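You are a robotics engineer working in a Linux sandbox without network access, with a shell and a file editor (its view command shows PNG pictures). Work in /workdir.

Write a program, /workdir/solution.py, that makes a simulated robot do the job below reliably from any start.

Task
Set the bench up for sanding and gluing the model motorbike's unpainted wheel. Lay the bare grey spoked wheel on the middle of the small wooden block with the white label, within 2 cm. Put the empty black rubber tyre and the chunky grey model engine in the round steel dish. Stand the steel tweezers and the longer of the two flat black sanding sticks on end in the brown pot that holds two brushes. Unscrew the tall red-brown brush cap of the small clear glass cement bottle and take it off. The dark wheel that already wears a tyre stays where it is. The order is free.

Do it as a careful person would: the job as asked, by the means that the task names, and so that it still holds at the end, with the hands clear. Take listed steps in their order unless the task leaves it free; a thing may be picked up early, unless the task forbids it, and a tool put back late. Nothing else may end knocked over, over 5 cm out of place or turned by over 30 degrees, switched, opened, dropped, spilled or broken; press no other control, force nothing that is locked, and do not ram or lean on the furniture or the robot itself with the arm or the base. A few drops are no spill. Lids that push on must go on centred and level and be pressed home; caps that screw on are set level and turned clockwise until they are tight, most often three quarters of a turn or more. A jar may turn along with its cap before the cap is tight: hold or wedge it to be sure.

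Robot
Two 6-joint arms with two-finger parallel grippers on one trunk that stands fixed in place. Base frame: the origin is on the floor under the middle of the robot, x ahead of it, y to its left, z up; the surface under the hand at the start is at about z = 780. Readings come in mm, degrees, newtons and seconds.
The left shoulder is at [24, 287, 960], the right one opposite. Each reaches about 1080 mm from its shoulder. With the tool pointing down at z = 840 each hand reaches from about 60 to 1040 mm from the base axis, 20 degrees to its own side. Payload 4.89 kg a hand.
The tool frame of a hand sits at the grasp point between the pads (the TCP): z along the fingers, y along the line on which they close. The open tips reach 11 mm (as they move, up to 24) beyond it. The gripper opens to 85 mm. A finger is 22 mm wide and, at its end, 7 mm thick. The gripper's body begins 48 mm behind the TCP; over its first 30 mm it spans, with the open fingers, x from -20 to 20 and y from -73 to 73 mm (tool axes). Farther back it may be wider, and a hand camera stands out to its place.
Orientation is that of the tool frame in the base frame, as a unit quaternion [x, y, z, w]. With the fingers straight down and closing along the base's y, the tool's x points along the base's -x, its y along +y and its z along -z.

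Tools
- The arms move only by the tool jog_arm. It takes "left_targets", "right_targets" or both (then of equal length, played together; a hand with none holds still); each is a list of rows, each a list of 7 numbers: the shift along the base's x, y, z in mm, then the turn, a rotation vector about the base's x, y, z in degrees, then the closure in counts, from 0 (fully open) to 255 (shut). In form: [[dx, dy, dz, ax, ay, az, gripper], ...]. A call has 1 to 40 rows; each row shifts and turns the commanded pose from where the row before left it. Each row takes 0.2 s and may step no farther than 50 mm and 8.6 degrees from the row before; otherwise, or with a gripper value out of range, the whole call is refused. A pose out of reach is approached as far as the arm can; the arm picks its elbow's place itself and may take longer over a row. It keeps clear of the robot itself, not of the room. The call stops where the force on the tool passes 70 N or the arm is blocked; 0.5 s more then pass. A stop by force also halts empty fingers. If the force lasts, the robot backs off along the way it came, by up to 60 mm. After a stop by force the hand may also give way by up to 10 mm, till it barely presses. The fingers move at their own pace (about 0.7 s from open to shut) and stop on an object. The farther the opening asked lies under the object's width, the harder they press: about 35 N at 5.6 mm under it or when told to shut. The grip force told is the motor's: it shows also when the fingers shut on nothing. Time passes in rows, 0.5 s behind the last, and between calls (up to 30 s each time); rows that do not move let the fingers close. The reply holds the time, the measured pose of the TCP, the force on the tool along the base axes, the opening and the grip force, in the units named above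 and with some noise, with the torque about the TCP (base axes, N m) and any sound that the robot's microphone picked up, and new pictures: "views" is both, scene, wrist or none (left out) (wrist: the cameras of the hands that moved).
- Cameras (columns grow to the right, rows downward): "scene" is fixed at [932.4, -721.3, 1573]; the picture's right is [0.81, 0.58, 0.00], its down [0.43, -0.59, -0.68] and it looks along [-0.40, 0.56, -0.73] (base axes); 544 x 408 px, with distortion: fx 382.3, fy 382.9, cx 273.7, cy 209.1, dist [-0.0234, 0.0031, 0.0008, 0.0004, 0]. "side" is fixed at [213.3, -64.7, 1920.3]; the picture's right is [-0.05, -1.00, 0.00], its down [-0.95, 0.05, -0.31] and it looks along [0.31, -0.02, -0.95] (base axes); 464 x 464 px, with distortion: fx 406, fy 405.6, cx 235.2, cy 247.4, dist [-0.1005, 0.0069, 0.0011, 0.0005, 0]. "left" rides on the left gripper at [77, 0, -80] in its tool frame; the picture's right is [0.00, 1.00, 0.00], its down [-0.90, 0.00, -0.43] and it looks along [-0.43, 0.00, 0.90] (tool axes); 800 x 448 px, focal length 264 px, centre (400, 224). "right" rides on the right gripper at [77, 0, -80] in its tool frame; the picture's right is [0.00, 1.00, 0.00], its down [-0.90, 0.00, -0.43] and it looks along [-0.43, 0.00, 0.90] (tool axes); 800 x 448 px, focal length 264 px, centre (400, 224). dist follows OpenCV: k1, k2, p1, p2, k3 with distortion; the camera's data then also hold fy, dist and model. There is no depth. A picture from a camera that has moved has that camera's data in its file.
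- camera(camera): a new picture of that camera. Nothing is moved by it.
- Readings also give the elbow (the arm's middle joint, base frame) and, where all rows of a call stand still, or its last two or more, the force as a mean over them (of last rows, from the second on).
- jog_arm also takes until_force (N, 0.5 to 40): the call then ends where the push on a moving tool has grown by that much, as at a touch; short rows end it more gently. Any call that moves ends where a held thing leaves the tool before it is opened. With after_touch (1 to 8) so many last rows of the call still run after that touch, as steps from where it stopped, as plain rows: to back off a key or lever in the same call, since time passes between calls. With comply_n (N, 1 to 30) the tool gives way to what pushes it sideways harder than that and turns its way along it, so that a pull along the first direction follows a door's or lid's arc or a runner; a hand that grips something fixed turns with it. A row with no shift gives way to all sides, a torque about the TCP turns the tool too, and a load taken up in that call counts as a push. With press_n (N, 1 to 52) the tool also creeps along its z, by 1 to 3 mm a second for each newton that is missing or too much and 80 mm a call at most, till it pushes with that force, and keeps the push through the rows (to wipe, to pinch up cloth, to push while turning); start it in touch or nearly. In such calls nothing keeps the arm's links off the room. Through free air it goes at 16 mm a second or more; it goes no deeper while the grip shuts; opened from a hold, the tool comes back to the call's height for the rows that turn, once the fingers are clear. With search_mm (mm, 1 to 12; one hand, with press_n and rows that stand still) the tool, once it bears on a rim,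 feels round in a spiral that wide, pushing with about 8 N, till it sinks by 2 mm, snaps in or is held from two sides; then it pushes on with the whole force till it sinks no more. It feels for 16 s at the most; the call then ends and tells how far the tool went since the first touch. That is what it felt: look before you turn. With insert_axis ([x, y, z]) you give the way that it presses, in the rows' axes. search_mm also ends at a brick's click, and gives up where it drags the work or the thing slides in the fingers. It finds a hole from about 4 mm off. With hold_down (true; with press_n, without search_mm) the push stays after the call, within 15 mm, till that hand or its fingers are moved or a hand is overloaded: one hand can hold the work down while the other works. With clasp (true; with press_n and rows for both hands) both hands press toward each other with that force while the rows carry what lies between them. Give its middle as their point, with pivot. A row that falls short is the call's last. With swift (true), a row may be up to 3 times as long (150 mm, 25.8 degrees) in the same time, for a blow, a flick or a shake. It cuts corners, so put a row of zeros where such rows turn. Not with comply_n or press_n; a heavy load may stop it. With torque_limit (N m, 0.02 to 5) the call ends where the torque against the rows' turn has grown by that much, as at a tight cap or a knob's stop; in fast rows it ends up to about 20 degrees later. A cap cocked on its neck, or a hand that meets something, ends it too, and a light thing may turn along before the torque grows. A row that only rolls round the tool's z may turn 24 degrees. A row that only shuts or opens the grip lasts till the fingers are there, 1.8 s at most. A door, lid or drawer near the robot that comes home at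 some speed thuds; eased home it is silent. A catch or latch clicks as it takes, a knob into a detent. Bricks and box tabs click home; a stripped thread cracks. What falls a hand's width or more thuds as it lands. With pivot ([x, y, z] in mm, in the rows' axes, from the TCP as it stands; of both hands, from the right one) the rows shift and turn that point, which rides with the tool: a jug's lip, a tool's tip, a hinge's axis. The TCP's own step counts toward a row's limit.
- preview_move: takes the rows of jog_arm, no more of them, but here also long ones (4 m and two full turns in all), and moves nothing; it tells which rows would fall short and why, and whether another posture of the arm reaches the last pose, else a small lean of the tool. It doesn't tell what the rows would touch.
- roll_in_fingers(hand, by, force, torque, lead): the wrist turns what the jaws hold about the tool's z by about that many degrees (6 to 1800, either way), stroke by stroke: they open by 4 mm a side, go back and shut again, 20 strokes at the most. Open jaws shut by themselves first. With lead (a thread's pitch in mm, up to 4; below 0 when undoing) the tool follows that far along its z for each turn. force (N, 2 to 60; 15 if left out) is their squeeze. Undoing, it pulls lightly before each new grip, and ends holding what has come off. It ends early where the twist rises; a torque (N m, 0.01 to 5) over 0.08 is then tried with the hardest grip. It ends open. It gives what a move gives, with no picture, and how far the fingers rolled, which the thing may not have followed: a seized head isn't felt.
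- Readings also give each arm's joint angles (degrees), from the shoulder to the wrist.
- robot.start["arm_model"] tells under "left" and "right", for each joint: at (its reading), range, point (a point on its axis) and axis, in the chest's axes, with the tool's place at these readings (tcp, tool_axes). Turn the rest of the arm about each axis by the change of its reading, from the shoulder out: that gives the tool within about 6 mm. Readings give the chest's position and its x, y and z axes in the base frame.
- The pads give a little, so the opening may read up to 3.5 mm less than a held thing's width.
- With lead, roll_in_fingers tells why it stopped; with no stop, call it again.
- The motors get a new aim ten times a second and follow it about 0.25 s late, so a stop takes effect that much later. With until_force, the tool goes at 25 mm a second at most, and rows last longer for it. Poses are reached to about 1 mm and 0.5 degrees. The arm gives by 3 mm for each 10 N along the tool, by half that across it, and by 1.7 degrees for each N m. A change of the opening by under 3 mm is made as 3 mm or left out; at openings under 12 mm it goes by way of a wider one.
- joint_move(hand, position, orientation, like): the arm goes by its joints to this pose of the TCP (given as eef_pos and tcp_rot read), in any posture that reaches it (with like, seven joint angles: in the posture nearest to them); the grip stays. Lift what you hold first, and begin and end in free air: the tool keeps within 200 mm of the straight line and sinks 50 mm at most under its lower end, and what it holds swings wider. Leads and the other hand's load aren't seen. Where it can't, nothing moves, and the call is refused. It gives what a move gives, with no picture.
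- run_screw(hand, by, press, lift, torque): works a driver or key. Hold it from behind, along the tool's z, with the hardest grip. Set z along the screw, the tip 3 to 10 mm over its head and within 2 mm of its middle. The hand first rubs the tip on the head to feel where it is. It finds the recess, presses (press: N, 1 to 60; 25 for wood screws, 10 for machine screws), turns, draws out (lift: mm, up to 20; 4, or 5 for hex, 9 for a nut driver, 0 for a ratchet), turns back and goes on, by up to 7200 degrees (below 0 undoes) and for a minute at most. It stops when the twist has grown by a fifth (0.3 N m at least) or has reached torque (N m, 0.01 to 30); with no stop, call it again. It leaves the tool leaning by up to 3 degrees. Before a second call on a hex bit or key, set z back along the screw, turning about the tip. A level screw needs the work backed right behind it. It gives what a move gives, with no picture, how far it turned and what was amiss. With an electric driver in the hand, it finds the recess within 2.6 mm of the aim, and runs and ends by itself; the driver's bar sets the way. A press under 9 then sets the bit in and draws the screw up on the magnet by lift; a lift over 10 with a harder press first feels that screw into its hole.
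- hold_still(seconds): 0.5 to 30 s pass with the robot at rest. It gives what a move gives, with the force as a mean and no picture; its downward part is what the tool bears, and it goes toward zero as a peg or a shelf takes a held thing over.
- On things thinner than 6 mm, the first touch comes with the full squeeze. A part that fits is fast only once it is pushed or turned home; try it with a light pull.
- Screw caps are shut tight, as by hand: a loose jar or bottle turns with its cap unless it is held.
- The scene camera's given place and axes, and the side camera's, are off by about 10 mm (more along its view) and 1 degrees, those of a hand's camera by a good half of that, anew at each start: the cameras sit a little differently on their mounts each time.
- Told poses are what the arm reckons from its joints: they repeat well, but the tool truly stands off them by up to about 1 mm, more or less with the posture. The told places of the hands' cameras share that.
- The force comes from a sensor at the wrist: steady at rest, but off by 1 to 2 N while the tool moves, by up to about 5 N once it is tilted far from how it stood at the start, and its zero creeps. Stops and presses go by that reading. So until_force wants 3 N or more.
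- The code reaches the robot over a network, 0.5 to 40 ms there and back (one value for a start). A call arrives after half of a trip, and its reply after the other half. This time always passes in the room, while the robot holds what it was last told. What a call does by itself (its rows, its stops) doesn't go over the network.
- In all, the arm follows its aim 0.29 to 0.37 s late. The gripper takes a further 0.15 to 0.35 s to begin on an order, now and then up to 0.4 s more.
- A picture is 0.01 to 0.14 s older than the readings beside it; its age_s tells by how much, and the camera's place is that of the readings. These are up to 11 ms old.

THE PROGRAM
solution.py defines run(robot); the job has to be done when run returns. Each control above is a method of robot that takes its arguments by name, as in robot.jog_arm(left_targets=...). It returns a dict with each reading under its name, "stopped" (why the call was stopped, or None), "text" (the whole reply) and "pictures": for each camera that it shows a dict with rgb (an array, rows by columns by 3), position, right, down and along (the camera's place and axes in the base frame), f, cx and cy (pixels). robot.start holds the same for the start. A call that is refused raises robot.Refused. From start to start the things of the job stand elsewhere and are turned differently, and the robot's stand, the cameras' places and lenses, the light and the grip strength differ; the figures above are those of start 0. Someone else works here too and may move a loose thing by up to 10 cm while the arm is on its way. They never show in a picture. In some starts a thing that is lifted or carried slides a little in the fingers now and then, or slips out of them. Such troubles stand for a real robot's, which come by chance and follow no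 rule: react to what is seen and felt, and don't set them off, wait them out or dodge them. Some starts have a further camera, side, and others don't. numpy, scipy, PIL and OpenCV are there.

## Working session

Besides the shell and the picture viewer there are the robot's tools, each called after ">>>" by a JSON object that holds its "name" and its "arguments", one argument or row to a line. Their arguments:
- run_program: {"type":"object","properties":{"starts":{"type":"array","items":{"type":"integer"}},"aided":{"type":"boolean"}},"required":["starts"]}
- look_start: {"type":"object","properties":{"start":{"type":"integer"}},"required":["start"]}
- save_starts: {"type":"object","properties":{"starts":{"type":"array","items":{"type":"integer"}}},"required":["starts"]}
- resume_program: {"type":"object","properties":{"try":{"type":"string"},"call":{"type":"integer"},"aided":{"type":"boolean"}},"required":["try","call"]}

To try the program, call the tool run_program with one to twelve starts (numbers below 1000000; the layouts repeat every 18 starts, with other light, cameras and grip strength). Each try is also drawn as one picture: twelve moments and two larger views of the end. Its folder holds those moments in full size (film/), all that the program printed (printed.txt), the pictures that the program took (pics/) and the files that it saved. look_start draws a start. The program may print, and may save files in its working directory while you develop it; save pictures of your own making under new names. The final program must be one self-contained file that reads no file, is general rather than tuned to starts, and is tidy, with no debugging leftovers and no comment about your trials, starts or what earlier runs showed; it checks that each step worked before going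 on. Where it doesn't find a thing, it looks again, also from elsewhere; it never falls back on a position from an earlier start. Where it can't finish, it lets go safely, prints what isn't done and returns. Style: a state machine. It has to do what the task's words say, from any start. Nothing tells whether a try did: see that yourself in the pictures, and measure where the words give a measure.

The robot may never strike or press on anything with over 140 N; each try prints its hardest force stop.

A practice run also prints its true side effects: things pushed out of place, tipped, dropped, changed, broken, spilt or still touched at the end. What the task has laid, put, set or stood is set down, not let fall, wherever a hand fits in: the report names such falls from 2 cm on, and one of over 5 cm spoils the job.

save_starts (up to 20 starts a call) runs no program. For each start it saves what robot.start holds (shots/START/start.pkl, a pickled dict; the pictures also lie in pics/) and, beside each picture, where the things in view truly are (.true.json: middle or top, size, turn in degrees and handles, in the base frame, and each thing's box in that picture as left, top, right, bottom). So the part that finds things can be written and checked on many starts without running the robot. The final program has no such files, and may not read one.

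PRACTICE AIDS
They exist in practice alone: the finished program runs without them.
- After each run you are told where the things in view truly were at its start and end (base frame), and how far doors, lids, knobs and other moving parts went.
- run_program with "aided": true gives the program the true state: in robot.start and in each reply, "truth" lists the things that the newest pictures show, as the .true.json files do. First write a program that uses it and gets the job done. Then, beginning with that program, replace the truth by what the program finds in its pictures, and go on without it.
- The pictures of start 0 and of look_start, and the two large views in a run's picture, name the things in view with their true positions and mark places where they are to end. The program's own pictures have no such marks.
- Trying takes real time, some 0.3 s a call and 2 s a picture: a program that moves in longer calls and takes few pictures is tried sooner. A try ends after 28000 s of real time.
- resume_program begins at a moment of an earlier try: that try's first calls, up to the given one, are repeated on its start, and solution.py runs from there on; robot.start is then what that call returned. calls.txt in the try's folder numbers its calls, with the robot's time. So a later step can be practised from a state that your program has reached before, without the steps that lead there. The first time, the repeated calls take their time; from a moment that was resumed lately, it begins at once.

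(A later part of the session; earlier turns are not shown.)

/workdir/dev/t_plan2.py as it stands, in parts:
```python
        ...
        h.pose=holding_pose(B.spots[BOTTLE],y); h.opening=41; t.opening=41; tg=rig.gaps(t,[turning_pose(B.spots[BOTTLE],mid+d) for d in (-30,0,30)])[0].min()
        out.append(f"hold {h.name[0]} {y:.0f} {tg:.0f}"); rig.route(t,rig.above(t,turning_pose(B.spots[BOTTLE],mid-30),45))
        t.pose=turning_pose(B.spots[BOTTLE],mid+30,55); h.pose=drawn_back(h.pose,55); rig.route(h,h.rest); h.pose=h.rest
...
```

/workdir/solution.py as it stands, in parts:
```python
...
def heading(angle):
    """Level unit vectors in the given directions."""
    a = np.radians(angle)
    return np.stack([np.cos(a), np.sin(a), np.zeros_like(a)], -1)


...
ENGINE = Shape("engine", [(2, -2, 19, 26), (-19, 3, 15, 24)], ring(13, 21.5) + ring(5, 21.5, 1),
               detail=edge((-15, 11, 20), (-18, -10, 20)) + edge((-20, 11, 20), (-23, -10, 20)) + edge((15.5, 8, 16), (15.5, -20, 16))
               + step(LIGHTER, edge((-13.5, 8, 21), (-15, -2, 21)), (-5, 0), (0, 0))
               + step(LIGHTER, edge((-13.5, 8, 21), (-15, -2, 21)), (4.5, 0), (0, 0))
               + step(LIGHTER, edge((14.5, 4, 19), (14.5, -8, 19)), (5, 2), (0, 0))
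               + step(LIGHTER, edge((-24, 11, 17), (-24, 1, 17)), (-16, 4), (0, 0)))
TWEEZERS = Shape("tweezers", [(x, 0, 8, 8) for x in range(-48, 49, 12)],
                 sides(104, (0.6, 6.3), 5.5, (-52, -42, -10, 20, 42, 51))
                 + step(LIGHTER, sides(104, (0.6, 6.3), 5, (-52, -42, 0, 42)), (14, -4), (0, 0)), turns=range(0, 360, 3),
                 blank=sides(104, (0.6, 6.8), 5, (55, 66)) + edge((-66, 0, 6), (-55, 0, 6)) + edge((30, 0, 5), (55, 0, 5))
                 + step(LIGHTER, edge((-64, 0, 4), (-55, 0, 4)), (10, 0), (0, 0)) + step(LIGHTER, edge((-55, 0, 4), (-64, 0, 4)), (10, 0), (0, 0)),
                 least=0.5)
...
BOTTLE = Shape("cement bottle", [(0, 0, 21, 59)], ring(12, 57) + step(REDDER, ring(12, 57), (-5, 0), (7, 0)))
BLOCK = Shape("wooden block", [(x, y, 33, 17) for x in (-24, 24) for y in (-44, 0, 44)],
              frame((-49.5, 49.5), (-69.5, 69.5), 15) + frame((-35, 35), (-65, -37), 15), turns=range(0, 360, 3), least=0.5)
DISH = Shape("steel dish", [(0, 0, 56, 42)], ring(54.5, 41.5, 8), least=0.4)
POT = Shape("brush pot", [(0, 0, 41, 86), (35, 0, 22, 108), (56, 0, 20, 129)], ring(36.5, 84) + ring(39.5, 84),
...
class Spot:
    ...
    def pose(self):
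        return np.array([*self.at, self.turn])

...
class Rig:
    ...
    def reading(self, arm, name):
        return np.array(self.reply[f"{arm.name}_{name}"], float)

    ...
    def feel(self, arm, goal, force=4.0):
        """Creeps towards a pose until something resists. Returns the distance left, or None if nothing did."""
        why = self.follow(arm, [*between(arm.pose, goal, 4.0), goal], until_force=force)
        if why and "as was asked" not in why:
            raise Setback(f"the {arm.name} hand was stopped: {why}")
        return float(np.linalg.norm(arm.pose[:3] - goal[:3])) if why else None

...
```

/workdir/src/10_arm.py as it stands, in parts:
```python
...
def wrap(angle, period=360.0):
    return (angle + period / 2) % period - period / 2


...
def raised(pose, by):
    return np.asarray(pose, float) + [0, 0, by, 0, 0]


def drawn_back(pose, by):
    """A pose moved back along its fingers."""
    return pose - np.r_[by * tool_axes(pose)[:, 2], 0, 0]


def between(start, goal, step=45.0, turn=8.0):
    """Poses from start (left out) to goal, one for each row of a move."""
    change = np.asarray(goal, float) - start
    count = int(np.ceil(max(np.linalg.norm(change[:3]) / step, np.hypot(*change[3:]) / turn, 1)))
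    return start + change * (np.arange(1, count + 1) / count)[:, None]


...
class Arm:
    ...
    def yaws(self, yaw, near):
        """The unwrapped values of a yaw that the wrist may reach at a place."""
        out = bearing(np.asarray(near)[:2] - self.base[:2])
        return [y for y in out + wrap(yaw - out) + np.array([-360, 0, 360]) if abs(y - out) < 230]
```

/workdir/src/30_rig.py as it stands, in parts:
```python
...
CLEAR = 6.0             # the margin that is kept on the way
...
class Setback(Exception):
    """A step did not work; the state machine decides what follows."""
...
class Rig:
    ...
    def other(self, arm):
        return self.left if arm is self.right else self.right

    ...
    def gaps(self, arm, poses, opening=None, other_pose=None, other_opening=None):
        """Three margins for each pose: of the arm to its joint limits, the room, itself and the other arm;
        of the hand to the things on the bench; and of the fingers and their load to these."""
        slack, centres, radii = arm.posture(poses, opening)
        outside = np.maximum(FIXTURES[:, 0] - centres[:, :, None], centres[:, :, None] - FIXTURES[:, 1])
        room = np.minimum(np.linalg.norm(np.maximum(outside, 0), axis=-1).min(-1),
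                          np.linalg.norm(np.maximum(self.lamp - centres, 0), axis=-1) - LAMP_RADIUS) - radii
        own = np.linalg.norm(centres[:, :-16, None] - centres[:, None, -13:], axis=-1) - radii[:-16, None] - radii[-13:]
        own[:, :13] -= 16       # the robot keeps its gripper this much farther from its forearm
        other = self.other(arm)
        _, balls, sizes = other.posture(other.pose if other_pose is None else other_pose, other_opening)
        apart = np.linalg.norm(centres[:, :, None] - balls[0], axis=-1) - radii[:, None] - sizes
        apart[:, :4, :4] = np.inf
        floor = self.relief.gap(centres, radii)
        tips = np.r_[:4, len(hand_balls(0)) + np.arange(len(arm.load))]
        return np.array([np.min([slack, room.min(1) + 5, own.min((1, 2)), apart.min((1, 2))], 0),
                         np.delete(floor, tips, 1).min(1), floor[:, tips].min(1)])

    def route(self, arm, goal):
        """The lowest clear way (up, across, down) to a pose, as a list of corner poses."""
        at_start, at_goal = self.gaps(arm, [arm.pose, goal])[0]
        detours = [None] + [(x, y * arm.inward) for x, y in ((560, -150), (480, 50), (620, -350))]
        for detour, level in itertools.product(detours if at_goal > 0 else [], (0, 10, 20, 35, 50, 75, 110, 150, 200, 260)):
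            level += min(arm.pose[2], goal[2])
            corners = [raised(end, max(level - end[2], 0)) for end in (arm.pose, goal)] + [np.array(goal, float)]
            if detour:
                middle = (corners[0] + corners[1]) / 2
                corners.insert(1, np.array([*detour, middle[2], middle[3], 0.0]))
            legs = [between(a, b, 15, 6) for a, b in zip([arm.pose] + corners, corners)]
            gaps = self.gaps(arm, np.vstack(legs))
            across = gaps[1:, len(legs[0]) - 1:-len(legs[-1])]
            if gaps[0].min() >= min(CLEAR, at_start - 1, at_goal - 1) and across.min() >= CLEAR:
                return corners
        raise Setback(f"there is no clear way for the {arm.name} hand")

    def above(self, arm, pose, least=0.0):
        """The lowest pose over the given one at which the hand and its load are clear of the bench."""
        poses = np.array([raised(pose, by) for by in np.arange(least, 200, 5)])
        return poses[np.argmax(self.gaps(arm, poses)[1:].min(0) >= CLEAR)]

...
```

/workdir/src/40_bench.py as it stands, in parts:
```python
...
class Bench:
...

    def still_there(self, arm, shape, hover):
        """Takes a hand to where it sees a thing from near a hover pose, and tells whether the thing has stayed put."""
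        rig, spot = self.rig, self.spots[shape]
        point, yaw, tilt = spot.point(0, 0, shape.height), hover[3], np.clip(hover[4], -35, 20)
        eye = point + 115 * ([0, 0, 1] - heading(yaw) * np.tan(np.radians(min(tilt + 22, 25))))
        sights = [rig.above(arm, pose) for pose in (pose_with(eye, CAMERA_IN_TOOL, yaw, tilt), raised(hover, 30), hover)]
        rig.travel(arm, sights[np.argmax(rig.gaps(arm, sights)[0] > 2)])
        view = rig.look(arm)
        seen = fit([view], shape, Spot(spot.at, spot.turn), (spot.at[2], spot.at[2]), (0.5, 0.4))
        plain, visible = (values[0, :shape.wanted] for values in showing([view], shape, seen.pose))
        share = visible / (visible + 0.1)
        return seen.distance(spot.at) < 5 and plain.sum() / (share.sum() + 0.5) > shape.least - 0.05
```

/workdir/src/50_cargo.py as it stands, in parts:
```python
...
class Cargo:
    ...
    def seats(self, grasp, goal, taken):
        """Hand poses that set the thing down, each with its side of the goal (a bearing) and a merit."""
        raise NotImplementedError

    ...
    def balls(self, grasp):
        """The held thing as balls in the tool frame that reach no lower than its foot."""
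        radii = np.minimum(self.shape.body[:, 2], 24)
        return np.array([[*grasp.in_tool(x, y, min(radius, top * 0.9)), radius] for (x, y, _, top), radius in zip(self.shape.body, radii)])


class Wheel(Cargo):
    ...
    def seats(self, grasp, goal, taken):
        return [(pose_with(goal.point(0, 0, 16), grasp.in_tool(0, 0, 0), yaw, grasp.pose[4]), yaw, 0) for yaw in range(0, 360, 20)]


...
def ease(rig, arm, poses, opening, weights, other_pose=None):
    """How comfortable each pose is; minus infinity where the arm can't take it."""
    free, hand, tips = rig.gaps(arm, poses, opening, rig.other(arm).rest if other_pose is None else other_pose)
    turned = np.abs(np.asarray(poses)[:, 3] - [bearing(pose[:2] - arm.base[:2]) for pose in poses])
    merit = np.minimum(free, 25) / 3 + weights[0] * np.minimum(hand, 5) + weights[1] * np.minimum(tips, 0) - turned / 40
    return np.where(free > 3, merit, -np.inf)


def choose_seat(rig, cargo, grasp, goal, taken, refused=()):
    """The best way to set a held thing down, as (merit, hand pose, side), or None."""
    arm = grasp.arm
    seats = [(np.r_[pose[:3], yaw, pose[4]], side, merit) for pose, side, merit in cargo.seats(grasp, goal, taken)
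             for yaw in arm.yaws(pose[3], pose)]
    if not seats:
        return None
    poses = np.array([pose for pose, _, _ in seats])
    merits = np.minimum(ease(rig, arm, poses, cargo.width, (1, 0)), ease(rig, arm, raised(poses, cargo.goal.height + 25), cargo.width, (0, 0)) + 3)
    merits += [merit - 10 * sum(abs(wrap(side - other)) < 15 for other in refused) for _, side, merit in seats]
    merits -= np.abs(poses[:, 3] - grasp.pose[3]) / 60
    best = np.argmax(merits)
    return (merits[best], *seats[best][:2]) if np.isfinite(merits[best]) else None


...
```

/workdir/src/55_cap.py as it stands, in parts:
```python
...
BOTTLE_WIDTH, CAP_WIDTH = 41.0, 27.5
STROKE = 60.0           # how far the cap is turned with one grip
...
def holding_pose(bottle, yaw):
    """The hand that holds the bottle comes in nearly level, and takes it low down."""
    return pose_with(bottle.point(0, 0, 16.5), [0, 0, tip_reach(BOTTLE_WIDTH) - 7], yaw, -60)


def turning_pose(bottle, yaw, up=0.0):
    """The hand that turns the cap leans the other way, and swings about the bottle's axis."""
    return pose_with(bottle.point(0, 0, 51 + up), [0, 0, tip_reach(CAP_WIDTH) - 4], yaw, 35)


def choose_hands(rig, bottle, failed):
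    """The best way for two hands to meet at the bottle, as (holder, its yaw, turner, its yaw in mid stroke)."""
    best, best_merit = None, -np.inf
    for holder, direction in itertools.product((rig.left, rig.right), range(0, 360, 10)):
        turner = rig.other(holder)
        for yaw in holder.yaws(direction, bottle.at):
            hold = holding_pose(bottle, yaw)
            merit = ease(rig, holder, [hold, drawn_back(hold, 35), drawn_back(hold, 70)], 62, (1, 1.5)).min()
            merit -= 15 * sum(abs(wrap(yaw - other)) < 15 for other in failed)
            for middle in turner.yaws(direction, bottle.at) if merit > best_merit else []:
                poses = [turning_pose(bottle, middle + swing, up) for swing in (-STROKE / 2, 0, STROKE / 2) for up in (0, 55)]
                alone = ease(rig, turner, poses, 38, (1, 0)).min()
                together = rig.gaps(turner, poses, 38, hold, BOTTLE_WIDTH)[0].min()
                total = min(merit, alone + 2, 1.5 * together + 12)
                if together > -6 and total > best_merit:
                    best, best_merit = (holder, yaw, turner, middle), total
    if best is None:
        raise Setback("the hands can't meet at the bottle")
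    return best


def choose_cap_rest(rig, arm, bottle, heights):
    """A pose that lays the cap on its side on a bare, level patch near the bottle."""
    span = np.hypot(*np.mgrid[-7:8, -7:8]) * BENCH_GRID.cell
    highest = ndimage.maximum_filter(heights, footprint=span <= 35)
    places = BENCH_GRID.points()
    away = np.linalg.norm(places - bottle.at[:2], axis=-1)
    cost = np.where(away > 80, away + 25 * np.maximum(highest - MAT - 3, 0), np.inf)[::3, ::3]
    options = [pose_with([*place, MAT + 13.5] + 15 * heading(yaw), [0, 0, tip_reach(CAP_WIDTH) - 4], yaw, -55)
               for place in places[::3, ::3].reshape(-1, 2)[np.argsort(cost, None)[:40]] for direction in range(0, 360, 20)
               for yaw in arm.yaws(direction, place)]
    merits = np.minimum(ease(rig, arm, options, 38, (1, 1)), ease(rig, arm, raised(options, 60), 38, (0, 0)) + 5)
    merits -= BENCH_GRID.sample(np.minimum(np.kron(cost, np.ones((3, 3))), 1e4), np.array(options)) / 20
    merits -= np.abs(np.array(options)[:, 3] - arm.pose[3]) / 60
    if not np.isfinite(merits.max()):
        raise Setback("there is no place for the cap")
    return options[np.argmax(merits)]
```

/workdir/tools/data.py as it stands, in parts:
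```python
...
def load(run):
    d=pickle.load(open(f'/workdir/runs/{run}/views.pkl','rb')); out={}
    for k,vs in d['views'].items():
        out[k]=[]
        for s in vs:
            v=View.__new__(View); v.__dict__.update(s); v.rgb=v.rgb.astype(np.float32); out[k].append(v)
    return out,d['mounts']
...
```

View /workdir/start0/pics/000_scene.png

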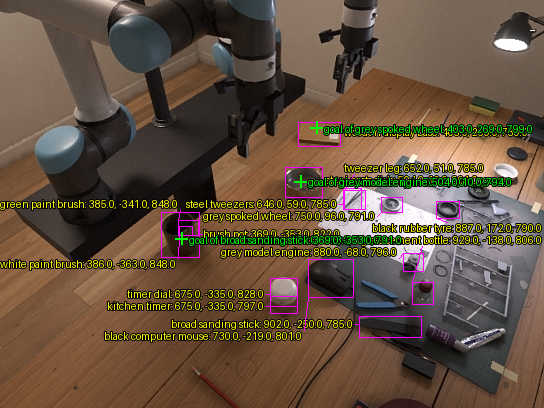

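```bash
cd /workdir && cat dev/e10.py dev/collect.py tools/truth.py dev/t_d2.py dev/t_find.py; ls runs/015_start0 runs/015_start0/pics | head -40; ls shots | head -30; ls view | head -50
```

```text
def run(robot):
    rig = Rig(robot); L, R = rig.left, rig.right
    T = {t['name']: t for t in robot.start['truth']}
    bot = np.array(T['glass cement bottle']['centre'][:2]); b = Spot(np.array([*bot, MAT]), 0)
    H = np.full((BENCH_GRID.rows, BENCH_GRID.cols), BENCH + 62); rig.relief = Relief(H); rig.lamp = np.array([*(bot + [-89, 606]), 1173])
    def still():
        rig.reply = robot.hold_still(seconds=0.5)
        return np.r_[rig.reading(L, 'wrist_force'), rig.reading(R, 'wrist_force')]
    rig.park(R); hold = holding_pose(b, 110)
    rig.travel(L, rig.above(L, drawn_back(hold, 55)), 62); rig.move(L, [drawn_back(hold, 55)], 10)
    print('feel', rig.feel(L, hold, 5), rig.grip(L, 29))
    p = lambda f, up=0: turning_pose(b, 110 + f, up)
    rig.travel(R, rig.above(R, p(-15), 45), 37); print('feel', rig.feel(R, p(-15), 5)); f0 = still()
    for f in range(-20, -121, -5):
        why = rig.follow(R, [p(f)], until_force=5)
        print(f, why, (still() - f0).round(1), (R.measured(rig.reply) - p(f)).round(1), [l for l in rig.reply['text'].split('\n') if not l.startswith(('right', 'chest', 'left', 't:'))])
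        if f in (-60, -90): robot.camera(camera='scene'); robot.camera(camera='left'); robot.camera(camera='right')
        if why: break

import pickle
SURVEY = [(470, 350, 1020, 20, -20), (340, 170, 1020, -20, -15), (480, 60, 1020, -40, 0), (560, 180, 1000, 50, 0),
          (640, 120, 1000, -60, -20), (730, 110, 990, 35, -5), (770, 20, 980, -15, 10)]
def close_poses(rig, arm, xy, height=200):
    best = None
    for tilt in (0, -15, 15, -30):
        for dy in range(-150, 151, 30):
            yaw = bearing(np.array(xy) - arm.base[:2]) + dy
            c = (height) * np.tan(np.radians(tilt + 13))
            poses = np.array([pose_with([*xy, MAT + height] - heading(yaw) * (c + a) + heading(yaw + 90) * b, CAMERA_IN_TOOL, yaw, tilt) for a, b in ((50, 0), (0, 70), (-50, 0), (0, -70))])
            if rig.margins(arm, poses).min() > 8:
                cost = abs(dy) / 5 + abs(tilt)
                if best is None or cost < best[0]: best = (cost, poses)
def run(robot):
    rig = Rig(robot); log = {}
    T = {t['name']: t for t in robot.start['truth']}
    def snap(arm, key):
        v = rig.look(arm); log.setdefault(key, []).append(v); return v
    rig.park(rig.right)
    for arm in (rig.left, rig.right):
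        for x, y, z, yaw, tilt in SURVEY:
            s = -arm.inward
            rig.travel(arm, np.array([x, y * s, z, yaw * s, tilt], float)); snap(arm, 'survey')
        m = adjust([v for v in log['survey'] if v.hand == arm.name], np.zeros(6), (1, 6)); print(arm.name, m)
        rig.mounts[arm.name] = m
        if arm is rig.left:
            for p in ((560, 170, 1080, 50, 60), (480, 380, 1080, 25, 60)):
                try: rig.travel(arm, np.array(p, float)); snap(arm, 'lamp')
                except Setback as e: print(p, e)
            rig.park(arm)
    H = np.full((BENCH_GRID.rows, BENCH_GRID.cols), BENCH + 60)
    H[np.linalg.norm(BENCH_GRID.points() - T['brush pot']['centre'][:2], axis=-1) < 75] = 912
    rig.relief = Relief(H); rig.lamp = np.array(T['glass cement bottle']['centre']) * [1, 1, 0] + [-89, 606, 1173]
    T['steel parts dish'] = dict(centre=T['dish']['top'])
    for arm, names in ((rig.right, ('broad sanding stick', 'glass cement bottle', 'brush pot', 'steel tweezers', 'grey model engine')), (rig.left, ('grey spoked wheel', 'black rubber tyre', 'wooden display base', 'steel parts dish'))):
        for n in names:
            for h in ((270,) if n == 'brush pot' else (200, 240, 280)):
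                poses = close_poses(rig, arm, T[n]['centre'][:2], h)
                if poses is not None: break
            if poses is None: print('no view', n); continue
            for p in poses:
                rig.travel(arm, p); snap(arm, n)
        rig.park(arm)
    for vs in log.values():
        for v in vs: v.rgb = v.rgb.astype(np.uint8); v.free = None
    pickle.dump(dict(views={k: [vars(v) for v in vs] for k, vs in log.items()}, mounts=rig.mounts), open('views.pkl', 'wb'))
    pickle.dump((rig.mounts, [(v.eye, v.axes) for v in log['survey']]), open('cal.pkl', 'wb'))
import json,glob,pickle,numpy as np
def truth(s):
    T={}
    for f in sorted(glob.glob(f'/workdir/shots/{s}/pics/*.true.json')):
        for t in json.load(open(f))['things']:
            T.setdefault(t['name'],t)
    return T
def start(s): return pickle.load(open(f'/workdir/shots/{s}/start.pkl','rb'))
import sys; sys.path.insert(0,'dev')
from t_dbg import *
def why(rig,arm,poses,opening=None):
    s,c,r=arm.posture(poses,opening)
    own=np.linalg.norm(c[:,:-16,None]-c[:,None,-13:],axis=-1)-r[:-16,None]-r[-13:]; own[:,:13]-=16
    outside=np.maximum(FIXTURES[:,0]-c[:,:,None],c[:,:,None]-FIXTURES[:,1]); room=np.linalg.norm(np.maximum(outside,0),axis=-1)-r[:,None]
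    lamp=np.linalg.norm(np.maximum(rig.lamp-c,0),axis=-1)-LAMP_RADIUS-r
    u=lambda a:(round(a.min()),*[int(i) for i in np.unravel_index(a.argmin(),a.shape)])
    return f"slack {u(s)} own {u(own)} room {u(room)} lamp {u(lamp)}"
rig,B,T=setup(0); b=B.spots[BOTTLE]
print(why(rig,rig.right,[turning_pose(b,120+s,u) for s in (-30,0,30) for u in (0,55)],38))
print(why(rig,rig.left,[turning_pose(b,-120+s,u) for s in (-30,0,30) for u in (0,55)],38))
for k,a,g,p in ((2,'left',[816,108,810,4,-20],[409,-207,886,-69,60]),(3,'left',[713,64,809,52,-40],[438,-121,882,-28,60]),(11,'right',[706,-223,810,-154,-30],[388,-384,911,-141,50]),(12,'right',[803,-174,809,-154,-40],[477,-29,914,-143,40])):
    rig,B,T=setup(k); arm=getattr(rig,a); p=np.array(p,float); g=np.array(g,float)
    for up in (100,140): print(k,up,why(rig,arm,raised(p,up),20))
    g[2]=p[2]=p[2]+140; print('   ',why(rig,arm,between(g,p,15,6),20))
import sys,os; os.environ['OMP_NUM_THREADS']=os.environ['OPENBLAS_NUM_THREADS']='1'; sys.path.insert(0,'tools')
from data import *
import multiprocessing as mp
cv2.setNumThreads(1)
mode=sys.argv[1]; only=[a for a in sys.argv[2:] if a!='-v']
shapes=[sh for sh in SHAPES if not only or any(o in sh.name for o in only)]
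def one(run):
    V,M=loadc(run,['survey'] if mode=='survey' else [NAMES[s.name] for s in shapes]); T=truthof(run); t0=time.time(); out={}
    if mode=='survey': sc=Scan(V['survey'],Grid(130,-600,480,600,2.0))
    for sh in shapes:
        c,yaw=true_at(T,sh); n=NAMES[sh.name]
        if mode=='close':
            if n not in V: continue
            sc=Scan(V[n],Grid.around(c,143.5,1.5))
        foot=780 if sh in (BLOCK,DISH,POT) else 782
        C=sc.search(sh,foot,100); F=sc.find(sh,foot,4,4); rank=([np.linalg.norm(f.at[:2]-c)<14 for f in C]+[True]).index(True); G=fit(sc.views,sh,Spot(np.array([*c,783]),yaw),(778,786))
        ok=[np.linalg.norm(f.at[:2]-c)<14 for f in F]
        tr=max([f for f,o in zip(F,ok) if o],key=lambda f:f.score,default=None); fa=max([f for f,o in zip(F,ok) if not o],key=lambda f:f.score,default=Spot(np.zeros(3),0))
        b=np.array(T['glass cement bottle']['centre'][:2]); d=lambda f:(f.at[:2]-c)@np.array([heading(yaw)[:2],heading(yaw+90)[:2]]).T
        out[sh.name]=([tr.score,fa.score,np.linalg.norm(tr.at[:2]-c),tr.at[2],rank] if tr else [np.nan,fa.score]+[np.nan]*3,
          f"{run[9:]:>2} "+(f"rank {rank} {tr.score:.2f} d {d(tr).round(1)} z {tr.at[2]:.1f} a {wrap(tr.turn-yaw) if sh.turnable else 0:.1f}" if tr else f'MISSED {rank}')+f" G {G.score:.2f} {d(G).round(1)}"+f" | {fa.score:.2f} {(fa.at[:2]-b).round()}",
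          showing(sc.views,sh,tr.pose)[0][0] if tr else None)
    return out,time.time()-t0
with mp.Pool(2) as p: res=p.map(one,RUNS,1)
print('time',np.mean([r[1] for r in res]).round(1))
for sh in shapes:
    rs=[r[0][sh.name] for r in res if sh.name in r[0]]; v=np.array([r[0] for r in rs])
    print(f"{sh.name:14} true {np.nanmin(v[:,0]):.2f}..{np.nanmax(v[:,0]):.2f} false {v[:,1].max():.2f} gap {np.nanmin(v[:,0]-v[:,1]):.2f} err {np.nanmean(v[:,2]):.1f}/{np.nanmax(v[:,2]):.1f} z {np.nanmean(v[:,3]):.1f} rank {np.nanmax(v[:,4])} missed {np.isnan(v[:,0]).sum()}")
    if '-v' in sys.argv:
        print('\n'.join(r[1] for r in rs)); m=np.array([r[2] for r in rs if r[2] is not None]); np.set_printoptions(linewidth=200); print(' mean',m.mean(0).round(2)); print(' min ',m.min(0).round(2))
runs/015_start0:
calls.txt
film
film.png
pics
printed.txt
solution.py

runs/015_start0/pics:
000_left.json
000_left.png
000_right.json
000_right.png
000_scene.json
000_scene.png
000_side.json
000_side.png
033_scene.json
033_scene.png
034_left.json
034_left.png
035_right.json
035_right.png
050_scene.json
050_scene.png
051_left.json
051_left.png
052_right.json
052_right.png
0
1
10
11
12
13
14
15
16
17
2
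3
4
5
6
7
8
9
a.png
all_scene0.png
all_scene1.png
all_side0.png
all_side1.png
all_w0.png
all_w1.png
all_w2.png
all_w3.png
all_w4.png
b.png
```

```bash
cd /workdir && python3 - <<'E'
import re
def sub(f,a,b):
    s=open(f).read(); assert s.count(a)==1,(f,a,s.count(a)); open(f,'w').write(s.replace(a,b))
f='src/30_rig.py'
sub(f,'''        return np.array([np.min([slack, room.min(1) + 5, own.min((1, 2)), apart.min((1, 2))], 0),
                         np.delete(floor, tips, 1).min(1), floor[:, tips].min(1)])''',
'''        return np.array([np.min([slack, room.min(1) + 5, own.min((1, 2)), apart.min((1, 2)), floor[:, -16:].min(1) - 8], 0),
                         np.delete(floor, tips, 1).min(1), floor[:, tips].min(1)])''')
s=open(f).read()
a=s.index('    def route('); b=s.index('    def above(')
s=s[:a]+'''    def route(self, arm, goal):
        """The lowest clear way (up, across, down) to a pose, as a list of corner poses."""
        ends, lifts = (arm.pose, np.array(goal, float)), np.arange(0, 300, 10)
        columns = [self.gaps(arm, [raised(end, by) for by in lifts])[0] for end in ends]
        margin = min(CLEAR, columns[0][0] - 1, columns[1][0] - 1)
        ceilings = [end[2] + lifts[np.cumprod(column >= margin).sum() - 1] for end, column in zip(ends, columns)]
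        detours = [None] + [(x, y * arm.inward) for x, y in ((560, -150), (480, 50), (620, -350), (680, 0))]
        for detour, level in itertools.product(detours if columns[1][0] > 0 else [], (0, 10, 20, 35, 50, 75, 110, 150, 200, 260)):
            level += min(end[2] for end in ends)
            corners = [raised(end, np.clip(level, end[2], ceiling) - end[2]) for end, ceiling in zip(ends, ceilings)] + [ends[1]]
            if detour:
                middle = (corners[0] + corners[1]) / 2
                corners.insert(1, np.array([*detour, max(level, middle[2]), middle[3], 0.0]))
            legs = [between(a, b, 15, 6) for a, b in zip([arm.pose] + corners, corners)]
            gaps = self.gaps(arm, np.vstack(legs))
            if gaps[0].min() >= margin and gaps[1:, len(legs[0]) - 1:-len(legs[-1])].min() >= CLEAR:
                return corners
        raise Setback(f"there is no clear way for the {arm.name} hand")

'''+s[b:]
open(f,'w').write(s)

f='src/50_cargo.py'
sub(f,'''    return np.where(free > 3, merit, -np.inf)''','''    return np.where((free > 3) & (hand > -8), merit, -np.inf)''')
sub(f,'''    best = np.argmax(merits)
    return (merits[best], *seats[best][:2]) if np.isfinite(merits[best]) else None
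''','''    load, arm.load = arm.load, cargo.balls(grasp)
    hovers = ((k, rig.above(arm, poses[k], 20)) for k in np.argsort(-merits) if np.isfinite(merits[k]))
    best = next((k for k, hover in hovers if np.isfinite(ease(rig, arm, [hover], cargo.width, (0, 0))[0])), None)
    arm.load = load
    return None if best is None else (merits[best], *seats[best][:2])
''')
f='src/55_cap.py'
s=open(f).read()
a=s.index('def choose_hands('); b=s.index('def choose_cap_rest(')
s=s[:a]+'''def choose_hands(rig, bottle, failed):
    """The best way for two hands to meet at the bottle, as (holder, its yaw, turner, its yaw in mid stroke)."""
    best, best_merit = None, -np.inf
    for holder, direction in itertools.product((rig.left, rig.right), range(0, 360, 5)):
        turner = rig.other(holder)
        for yaw in holder.yaws(direction, bottle.at):
            hold = holding_pose(bottle, yaw)
            merit = ease(rig, holder, [hold, drawn_back(hold, 30), drawn_back(hold, 60)], 62, (1, 1.5)).min()
            merit -= 15 * sum(abs(wrap(yaw - other)) < 15 for other in failed)
            for off in range(-80, 81, 10) if merit > best_merit else []:
                for middle in turner.yaws(direction + off, bottle.at):
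                    poses = [turning_pose(bottle, middle + swing, up) for swing in (-STROKE / 2, 0, STROKE / 2) for up in (0, 55)]
                    alone = ease(rig, turner, poses, 38, (1, 0)).min()
                    together = rig.gaps(turner, poses, 38, hold, BOTTLE_WIDTH)[0].min()
                    total = min(merit, alone + 2, 1.5 * together + 12) - abs(off) / 100
                    if together > -4 and total > best_merit:
                        best, best_merit = (holder, yaw, turner, middle), total
    if best is None:
        raise Setback("the hands can't meet at the bottle")
    return best


'''+s[b:]
open(f,'w').write(s)
sub('dev/t_plan2.py','''out.append(f"hold {h.name[0]} {y:.0f} {tg:.0f}")''','''out.append(f"hold {h.name[0]} {y:.0f}/{mid:.0f} {tg:.0f} {rig.gaps(h,h.pose,41,t.rest)[0,0]:.0f}")''')
E
export OMP_NUM_THREADS=1 OPENBLAS_NUM_THREADS=1; timeout 550 python3 dev/t_plan2.py 0 0
```

```text
0 l t0 22/31 | r t0 20/10 | l t0 32/3 | l t-30 14/22 | r t-30 21/1 | hold l 110/60 -3 17 | [-43.  94.] 10
1 l t0 23/31 | l t0 28/10 | l t0 28/3 | l t-30 24/29 | r t-30 19/2 | hold r -60/-60 1 28 | [-28.  95.] 10
2 l t0 31/31 | r t0 22/10 | l t0 15/3 | l t-20 16/-7 | l t-30 14/30 | hold l 110/70 -3 23 | [-8. 94.] 10
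3 l t0 29/21 | l t0 47/10 | l t0 47/3 | l t-40 35/17 | r t-30 21/3 | hold r -70/-70 1 23 | [-48.  80.] 8
4 l t0 5/31 | l t0 35/10 | l t0 36/3 | l t-40 38/3 | l t-30 29/1 | hold r -70/-70 1 19 | [-78.  25.] 9
5 l t0 28/31 | r t0 48/10 | l t0 35/3 | l t-30 16/29 | r t-30 17/1 | hold r -70/-70 1 21 | [-78.  30.] 8
6 l t0 23/31 | l t0 47/10 | l t0 49/3 | r t-30 16/29 | r t-30 15/30 | hold r -70/-70 1 23 | [-48.  80.] 11
7 r t0 32/31 | l t0 20/10 | l t0 33/3 | r t-30 16/29 | r t-40 7/8 | hold r -60/-60 1 28 | [-28.  95.] 8
8 l t0 49/31 | r t0 40/10 | l t0 29/3 | l t-40 19/3 | r t-40 3/12 | hold l 115/65 -3 7 | [-98. -12.] 9
9 l t0 20/31 | l t0 34/10 | l t0 35/3 | l t-40 29/2 | l t-30 31/11 | hold r -70/-70 1 19 | [-78.  25.] 7
10 r t0 18/31 | l t0 50/10 | l t0 49/3 | l t-30 11/29 | r t-30 21/4 | hold r -70/-70 1 23 | [-48.  80.] 9
11 l t0 15/31 | r t0 32/10 | l t0 26/3 | l t-40 17/9 | l t-30 25/1D | hold r -60/-60 1 26 | [-58.  75.] 8
12 l t0 19/31 | l t0 31/10 | l t0 32/3 | l t-30 16/29 | l t-40 19/7 | hold r -110/-70 -3 22 | [-70.  46.] 7
13 l t0 39/31 | l t0 34/10 | l t0 34/3 | l t-30 18/29 | l t-40 18/9 | hold r -105/-55 -3 21 | [-79.  -6.] 11
14 l t0 11/29 | r t0 30/10 | l t0 50/3 | l t-30 28/29 | r t-20 21/5 | hold r -65/-65 1 23 | [-58.  75.] 8
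15 l t0 11/31 | r t0 50/10 | l t0 41/3 | l t-30 16/29 | r t-30 14/2 | hold l 100/80 -3 21 | [-68. -39.] 8
16 l t0 16/27 | l t0 26/10 | l t0 27/3 | l t-30 8/29 | l t-30 25/1 | hold r -60/-60 1 24 | [-58.  70.] 10
17 l t0 21/31 | r t0 25/10 | l t0 44/3 | r t-30 22/18 | r t-30 21/2 | hold l 100/80 -3 23 | [-38.  94.] 9
```

```bash
cd /workdir && cat > dev/wrap.py <<'E'


# ======== development logging ========
import pickle, time, traceback
NAMES={'wheel':'grey spoked wheel','tyre':'black rubber tyre','engine':'grey model engine','tweezers':'steel tweezers','sanding stick':'broad sanding stick','cement bottle':'glass cement bottle','wooden block':'wooden display base','steel dish':'steel parts dish','brush pot':'brush pot'}
np.set_printoptions(suppress=True, precision=1, linewidth=200)
class Proxy:
    def __init__(s, robot):
        s.r, s.start, s.Refused, s.T, s.n, s.t, s.views, s.tag = robot, robot.start, robot.Refused, {}, 0, 0, [], ''
        s.note(robot.start)
    def note(s, rep):
        s.t = rep.get('t', s.t)
        for t in rep.get('truth') or []:
            p = t.get('centre') or t.get('top')
            if p is None: continue
            o = s.T.get(t['name'])
            if o is not None:
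                q = o.get('centre') or o.get('top')
                if np.linalg.norm(np.subtract(p, q)) > 3 and t['name'] not in ('tweezer leg', 'dish'): print(f"      ~ {t['name']} {np.array(q)} -> {np.array(p)} yaw {o.get('yaw')}->{t.get('yaw')}")
            s.T[t['name']] = t
    def __getattr__(s, name):
        def call(**k):
            rep = getattr(s.r, name)(**k); s.n += 1; s.note(rep)
            if rep.get('stopped') and 'as was asked' not in rep['stopped']: print(f"      ! call {s.n}: {rep['stopped']}")
            extra = [l for l in rep.get('text', '').split('\n') if 'sound' in l.lower() or 'thud' in l.lower()]
            if extra: print(f"      ! call {s.n}: {extra}")
            return rep
        return call
    def err(s, shape, spot):
        t = s.T.get(NAMES[shape.name]) if shape.name != 'steel dish' else s.T.get('dish')
        if t is None: return ''
        c = np.array((t.get('centre') or t.get('top'))[:2]); yaw = t.get('yaw', 0)
        if shape is ENGINE: c = c + 7.2 * heading(yaw)[:2] + 1.3 * heading(yaw + 90)[:2]
        if shape is TWEEZERS: c = c - 2 * heading(yaw + 90)[:2]
        return f"err {spot.at[:2] - c} turn {wrap(spot.turn - yaw) if shape.turnable else 0:.0f}"
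def patch(cls, name, after):
    if not hasattr(cls, name): return
    old = getattr(cls, name)
    def new(self, *a, **k):
        out = old(self, *a, **k); after(self, out, *a); return out
    setattr(cls, name, new)
def run(robot):
    P = Proxy(robot); t0 = time.time()
    def keep(rig, v, arm):
        d = {k: x for k, x in vars(v).items() if k not in ('tone', 'ink', 'edges', 'grain', 'free', 'rgb')}
        P.views.append(dict(view=d, rgb=v.rgb.astype(np.uint8), call=P.n, tag=P.tag, pose=arm.pose.copy(), load=arm.load.copy(), opening=float(rig.reading(arm, 'opening')), truth=dict(P.T), live=v if P.tag.startswith('survey') else None))
    patch(Rig, 'look', keep)
    patch(Rig, 'feel', lambda rig, out, arm, *a: print(f"      feel {out if out is None else round(out, 1)} at {arm.pose}"))
    patch(Rig, 'squeeze', lambda rig, out, arm, *a: print(f"      squeeze {out} {rig.reading(arm, 'grip_force')}"))
    patch(Bench, 'note', lambda b, out, scan, shape, c, *a: print(f"      look {shape.name} at {c[:2]}: " + ' '.join(f"{l.at[:2].round()}{l.score:.2f}{'c' if l.close else ''}" for l in b.leads[shape])))
    patch(Bench, 'locate', lambda b, out, arm, shape, *a: print(f"      located {shape.name} {out.at} {out.turn:.0f} s {out.score:.2f} {P.err(shape, out)}"))
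    patch(Bench, 'still_there', lambda b, out, arm, shape, *a: print(f"      still {shape.name} {out} {getattr(b, 'dbg', '')}"))
    patch(Bench, 'survey', lambda b, out, shapes, *a: print(f"      lamp {b.rig.lamp} mounts {b.rig.mounts}\n" + '\n'.join(f"      {s.name}: " + ' '.join(f"{l.at[:2].round()}{l.score:.2f}" for l in b.leads[s]) + ' ' + (P.err(s, b.leads[s][0]) if b.leads[s] else '') for s in shapes)))
    patch(Job, 'plan', lambda j, g: print(f"      grasp {g.arm.name} {g.pose}"))
    def trace(name):
        old = getattr(Job, name)
        def new(self):
            P.tag = name + ':' + (self.cargo.shape.name if self.cargo else '')
            print(f"[{P.n} t{P.t:.0f} r{time.time() - t0:.0f}] {P.tag}", flush=True); return old(self)
        new.__name__ = name; setattr(Job, name, new)
    for name in STATES: trace(name)
    try: Job(P).run()
    except Exception: traceback.print_exc(); print(traceback.format_exc())
    for d in P.views:
        v = d.pop('live')
        if v is not None: d['view'].update(eye=v.eye, axes=v.axes)
    pickle.dump(P.views, open('log.pkl', 'wb'))
    print(f"end calls {P.n} t {P.t:.0f} real {time.time() - t0:.0f}")
STATES = [n for n in 'survey find_thing approach take carry set_down check_place find_bottle hold_bottle reach_cap turn_cap lift_cap release_bottle lay_cap recover finish review give_up put_back check_cap'.split() if hasattr(Job, n)]
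E
cat > build.sh <<'E'
#!/bin/bash
cd /workdir; if [ "$1" = dev ]; then cat src/*.py dev/wrap.py > solution.py; else cat src/*.py > solution.py; fi; python3 -m py_compile solution.py && wc -l solution.py
E
chmod +x build.sh; ./build.sh dev
```

```text
1551 solution.py
```

>>> {"name": "run_program", "arguments": {
  "starts": [1,6],
  "aided": true
}}

```text
start 1: the program ran to its end; ended at 544 s after 300 calls; force stops 0; side effects: none; picture: runs/016_start1/film.png
truly, at the start (base frame, mm): grey spoked wheel middle [571.0, 105.0, 791.0], turned -141.0 degrees; wooden display base middle [426.0, 330.0, 789.0], turned 98.0 degrees; black rubber tyre middle [737.0, 172.0, 790.0]; dish top [259.0, 68.0, 794.0], turned -68.0 degrees; grey model engine middle [589.0, -30.0, 796.0], turned -48.0 degrees; steel tweezers middle [486.0, 8.0, 785.0], turned 52.0 degrees; brush pot middle [220.0, -187.0, 822.0], turned -155.0 degrees; broad sanding stick middle [752.0, -250.0, 785.0], turned -154.0 degrees; glass cement bottle middle [779.0, -138.0, 806.0], turned -94.0 degrees; lamp head middle [690.0, 468.0, 1173.0], turned to 0.0 degrees (shut -25.0, open 45.0); timer dial middle [525.0, -335.0, 828.0], turned to 0.0 degrees (shut 0.0, open 355.0); left mouse button middle [603.0, -200.0, 810.0], turned to -0.0 degrees (shut 0.0, open 2.0); right mouse button middle [606.0, -235.0, 810.0], turned to -0.0 degrees (shut 0.0, open 2.0); black computer mouse middle [580.0, -219.0, 801.0], turned -87.0 degrees; scroll wheel middle [612.0, -217.0, 802.0], turned to 0.0 degrees (shut 0.0, open 360.0); kitchen timer middle [525.0, -335.0, 797.0], turned -90.0 degrees
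truly, at the end (base frame, mm): grey spoked wheel middle [425.0, 330.0, 803.0], turned -131.0 degrees; wooden display base middle [426.0, 330.0, 789.0], turned 98.0 degrees; black rubber tyre middle [258.0, 72.0, 815.0]; dish top [259.0, 70.0, 794.0], turned -68.0 degrees; grey model engine middle [261.0, 50.0, 807.0], turned 8.0 degrees; steel tweezers middle [207.0, -163.0, 839.0], turned -67.0 degrees; brush pot middle [220.0, -186.0, 822.0], turned -155.0 degrees; broad sanding stick middle [231.0, -214.0, 855.0], turned -69.0 degrees; glass cement bottle middle [778.0, -138.0, 806.0], turned -93.0 degrees; wooden stirrer middle [507.0, 605.0, 781.0], turned -88.0 degrees; yellow paint brush middle [542.0, 590.0, 782.0], turned -96.0 degrees; pencil middle [550.0, -575.0, 784.0], turned -2.0 degrees; blue paint brush middle [581.0, 615.0, 783.0], turned -85.0 degrees; magnifying glass middle [600.0, -700.0, 789.0], turned -20.0 degrees; red paint brush middle [616.0, 605.0, 782.0], turned -92.0 degrees; lamp head middle [690.0, 468.0, 1173.0], turned to 0.0 degrees (shut -25.0, open 45.0)
truly, parts that move: lamp head turns from -25 (shut) to 45 (open) degrees: 0 at the start, 0 to 0 on the way, 0 at the end; timer dial turns from 0 (shut) to 355 (open) degrees: 0 at the start, 0 to 0 on the way, 0 at the end; left mouse button turns from 0 (shut) to 2 (open) degrees: -0 at the start, -0 to -0 on the way, -0 at the end; right mouse button turns from 0 (shut) to 2 (open) degrees: -0 at the start, -0 to -0 on the way, -0 at the end; scroll wheel turns from 0 (shut) to 360 (open) degrees: 0 at the start, 0 to 0 on the way, 0 at the end; tweezer leg turns from 0 (shut) to 6 (open) degrees: -0 at the start, -0 to -0 on the way, -0 at the end; lamp arm turns from -35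 (shut) to 60 (open) degrees: 0 at the start, 0 to 0 on the way, 0 at the end; nipper handle turns from 0 (shut) to 18 (open) degrees: -0 at the start, -0 to -0 on the way, -0 at the end
     feel 10.2 at [ 705.9 -273.6  808.5 -154.3  -29.9]
      squeeze 21.6 20.2
      ~ broad sanding stick [ 752. -250.  785.] -> [ 752. -250.  800.] yaw -154.0->-154.0
[222 t389 r620] carry:sanding stick
      located brush pot [ 219.4 -185.9  780.1] -157 s 0.47 err [-0.6  0.1] turn -2
      ~ broad sanding stick [ 752. -250.  800.] -> [ 232. -216.  956.] yaw -154.0->-67.0
      still brush pot True 
      ~ broad sanding stick [ 232. -216.  956.] -> [ 231. -214.  945.] yaw -67.0->-67.0
[225 t396 r630] set_down:sanding stick
      ~ broad sanding stick [ 231. -214.  946.] -> [ 232. -213.  855.] yaw -67.0->-66.0
      feel 14.2 at [ 226.  -198.8  910.8  -66.8   50.1]
[229 t406 r642] check_place:sanding stick
      look brush pot at [ 219.4 -185.9]: [ 349. -186.]0.35 [219. -56.]0.35 [  89. -186.]0.35 [ 219. -316.]0.35 [792. 364.]0.18 [779. 370.]0.17 [826. -86.]0.15 [ 220. -187.]0.49c
      located brush pot [ 220.3 -186.8  779.9] -157 s 0.49 err [ 0.3 -0.8] turn -2
[237 t416 r658] find_bottle:
      look cement bottle at [ 764.4 -417.4]: [ 778. -138.]0.51 [ 212. -500.]0.19 [ 222. -212.]0.18
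      look cement bottle at [ 778. -138.]: [ 212. -500.]0.19 [ 222. -212.]0.18 [ 779. -139.]0.64c
      located cement bottle [ 779.3 -138.6  782.9] 0 s 0.64 err [ 0.3 -0.6] turn 0
[253 t435 r686] hold_bottle:
      still cement bottle True 
      feel None at [ 778.1 -151.8  807.1  -95.   -60. ]
[259 t451 r704] reach_cap:
      feel None at [ 784.1 -128.3  850.1 -115.    35. ]
[262 t461 r722] turn_cap:
[266 t469 r742] turn_cap:
[270 t476 r766] turn_cap:
[274 t484 r788] turn_cap:
[278 t492 r807] turn_cap:
[282 t500 r826] turn_cap:
[286 t508 r845] turn_cap:
      ~ brown brush cap [ 779. -138.  821.] -> [ 779. -138.  827.] yaw -34.0->-34.0
[291 t515 r870] lift_cap:
      ~ brown brush cap [ 779. -138.  827.] -> [ 779. -138.  875.] yaw -34.0->-34.0
      feel None at [ 772.8 -129.3  904.6  -55.    35. ]
[292 t518 r879] release_bottle:
[295 t526 r893] lay_cap:
      ~ brown brush cap [ 779. -138.  875.] -> [763. -54. 815.] yaw -34.0->-69.0
      ~ brown brush cap [763. -54. 815.] -> [763. -54. 797.] yaw -69.0->-69.0
      ~ curved black tubing [711. -29. 784.] -> [715. -37. 784.] yaw None->None
      ~ grey engine plate [738. -14. 785.] -> [742. -22. 785.] yaw -90.0->-91.0
      feel 11.4 at [ 734.   -65.1  809.1 -160.1  -55.1]
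      ~ brown brush cap [763. -54. 797.] -> [758. -50. 800.] yaw -69.0->-54.0
[299 t538 r923] finish:
The job is done.
end calls 300 t 544 real 932

start 6: the program ran to its end; ended at 542 s after 292 calls; force stops 0; side effects: none; picture: runs/016_start6/film.png
truly, at the start (base frame, mm): grey spoked wheel middle [762.0, 69.0, 791.0], turned -122.0 degrees; wooden display base middle [419.0, 297.0, 789.0], turned 142.0 degrees; black rubber tyre middle [787.0, 172.0, 790.0]; dish top [358.0, -28.0, 794.0], turned 114.0 degrees; grey model engine middle [558.0, 21.0, 793.0], turned 141.0 degrees; steel tweezers middle [664.0, -43.0, 788.0], turned -150.0 degrees; brush pot middle [426.0, -382.0, 822.0], turned 155.0 degrees; broad sanding stick middle [802.0, -250.0, 785.0], turned -154.0 degrees; glass cement bottle middle [829.0, -138.0, 806.0], turned -94.0 degrees; timer dial middle [575.0, -335.0, 828.0], turned to 0.0 degrees (shut 0.0, open 355.0); left mouse button middle [653.0, -200.0, 810.0], turned to -0.0 degrees (shut 0.0, open 2.0); white paint brush middle [416.0, -365.0, 848.0], turned -115.0 degrees; right mouse button middle [656.0, -235.0, 810.0], turned to -0.0 degrees (shut 0.0, open 2.0); black computer mouse middle [630.0, -219.0, 801.0], turned -87.0 degrees; scroll wheel middle [662.0, -218.0, 802.0], turned to 0.0 degrees (shut 0.0, open 360.0); green paint brush middle [406.0, -385.0, 848.0], turned -115.0 degrees
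truly, at the end (base frame, mm): grey spoked wheel middle [420.0, 297.0, 803.0], turned -112.0 degrees; wooden display base middle [419.0, 297.0, 789.0], turned 142.0 degrees; black rubber tyre middle [355.0, -29.0, 815.0]; dish top [357.0, -29.0, 794.0], turned 114.0 degrees; grey model engine middle [373.0, -16.0, 807.0], turned 134.0 degrees; steel tweezers middle [424.0, -355.0, 840.0], turned -96.0 degrees; brush pot middle [426.0, -382.0, 822.0], turned 155.0 degrees; broad sanding stick middle [414.0, -409.0, 855.0], turned -112.0 degrees; glass cement bottle middle [828.0, -138.0, 806.0], turned -94.0 degrees; wooden stirrer middle [557.0, 605.0, 781.0], turned -88.0 degrees; green paint brush middle [407.0, -385.0, 848.0], turned -115.0 degrees; yellow paint brush middle [592.0, 590.0, 782.0], turned -96.0 degrees; white paint brush middle [415.0, -367.0, 848.0], turned -116.0 degrees; pencil middle [600.0, -575.0, 784.0], turned -2.0 degrees; tweezer leg middle [430.0, -354.0, 848.0], turned to -0.0 degrees (shut 0.0, open 6.0); blue paint brush middle [631.0, 615.0, 783.0], turned -85.0 degrees
truly, parts that move: timer dial turns from 0 (shut) to 355 (open) degrees: 0 at the start, 0 to 0 on the way, 0 at the end; left mouse button turns from 0 (shut) to 2 (open) degrees: -0 at the start, -0 to -0 on the way, -0 at the end; right mouse button turns from 0 (shut) to 2 (open) degrees: -0 at the start, -0 to -0 on the way, -0 at the end; scroll wheel turns from 0 (shut) to 360 (open) degrees: 0 at the start, 0 to 0 on the way, 0 at the end; lamp head turns from -25 (shut) to 45 (open) degrees: 0 at the start, 0 to 0 on the way, 0 at the end; tweezer leg turns from 0 (shut) to 6 (open) degrees: -0 at the start, -0 to 0.1 on the way, -0 at the end; nipper handle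 turns from 0 (shut) to 18 (open) degrees: -0 at the start, -0 to -0 on the way, -0 at the end; turntable switch turns from 0 (shut) to 24 (open) degrees: -0 at the start, -0 to -0 on the way, -0 at the end
]0.54c
      located sanding stick [ 801.9 -250.5  782.3] -154 s 0.54 err [-0.1 -0.5] turn -0
[211 t369 r609] approach:sanding stick
      grasp right [ 755.5 -272.9  809.5 -154.3  -30. ]
      still sanding stick True 
[215 t381 r620] take:sanding stick
      feel 11.5 at [ 756.8 -270.8  809.2 -154.3  -30.2]
      squeeze 21.6 18.0
      ~ broad sanding stick [ 802. -250.  785.] -> [ 802. -250.  800.] yaw -154.0->-154.0
[222 t390 r629] carry:sanding stick
      located brush pot [ 425.7 -383.1  779.9] 157 s 0.52 err [-0.3 -1.1] turn 2
      ~ broad sanding stick [ 802. -250.  800.] -> [ 413. -412.  955.] yaw -154.0->-112.0
      still brush pot True 
      ~ broad sanding stick [ 413. -412.  955.] -> [ 414. -410.  939.] yaw -112.0->-112.0
[225 t398 r640] set_down:sanding stick
      ~ broad sanding stick [ 414. -410.  939.] -> [ 414. -409.  855.] yaw -113.0->-112.0
      feel 14.3 at [ 420.7 -395.5  910.7 -112.8   49.8]
[229 t407 r650] check_place:sanding stick
      look brush pot at [ 425.7 -383.1]: [ 556. -383.]0.35 [ 426. -253.]0.35 [ 296. -383.]0.35 [ 426. -513.]0.35 [844.  -7.]0.14 [806. 168.]0.14 [ 858. -110.]0.13 [ 426. -382.]0.46c
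      located brush pot [ 425.8 -382.4  781.1] 152 s 0.46 err [-0.2 -0.4] turn -3
[237 t417 r665] find_bottle:
      look cement bottle at [ 829.4 -138. ]: [ 805. -414.]0.47 [ 417. -404.]0.16 [ 829. -139.]0.65c
      located cement bottle [ 828.8 -139.   783.5] 0 s 0.65 err [-0.2 -1. ] turn 0
[245 t427 r679] hold_bottle:
      still cement bottle True 
      feel None at [ 827.6 -152.2  807.7  -95.   -60. ]
[251 t443 r697] reach_cap:
      feel None at [ 831.7 -128.   850.7 -105.    35. ]
[254 t454 r717] turn_cap:
[258 t462 r740] turn_cap:
[262 t470 r765] turn_cap:
[266 t479 r792] turn_cap:
[270 t487 r813] turn_cap:
[274 t496 r835] turn_cap:
[278 t504 r859] turn_cap:
      ~ brown brush cap [ 828. -138.  821.] -> [ 828. -138.  827.] yaw -32.0->-32.0
[283 t511 r884] lift_cap:
      ~ brown brush cap [ 828. -138.  827.] -> [ 828. -138.  875.] yaw -32.0->-32.0
      feel None at [ 820.8 -131.   905.2  -45.    35. ]
[284 t515 r894] release_bottle:
[287 t522 r909] lay_cap:
      ~ brown brush cap [ 828. -138.  875.] -> [764. -86. 817.] yaw -32.0->151.0
      ~ brown brush cap [764. -86. 817.] -> [764. -86. 797.] yaw 151.0->151.0
      feel 9.3 at [780.7 -58.  807.2  59.7 -55.4]
      ~ brown brush cap [764. -86. 797.] -> [766. -83. 800.] yaw 151.0->-173.0
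[291 t536 r937] finish:
The job is done.
end calls 292 t 542 real 944
```

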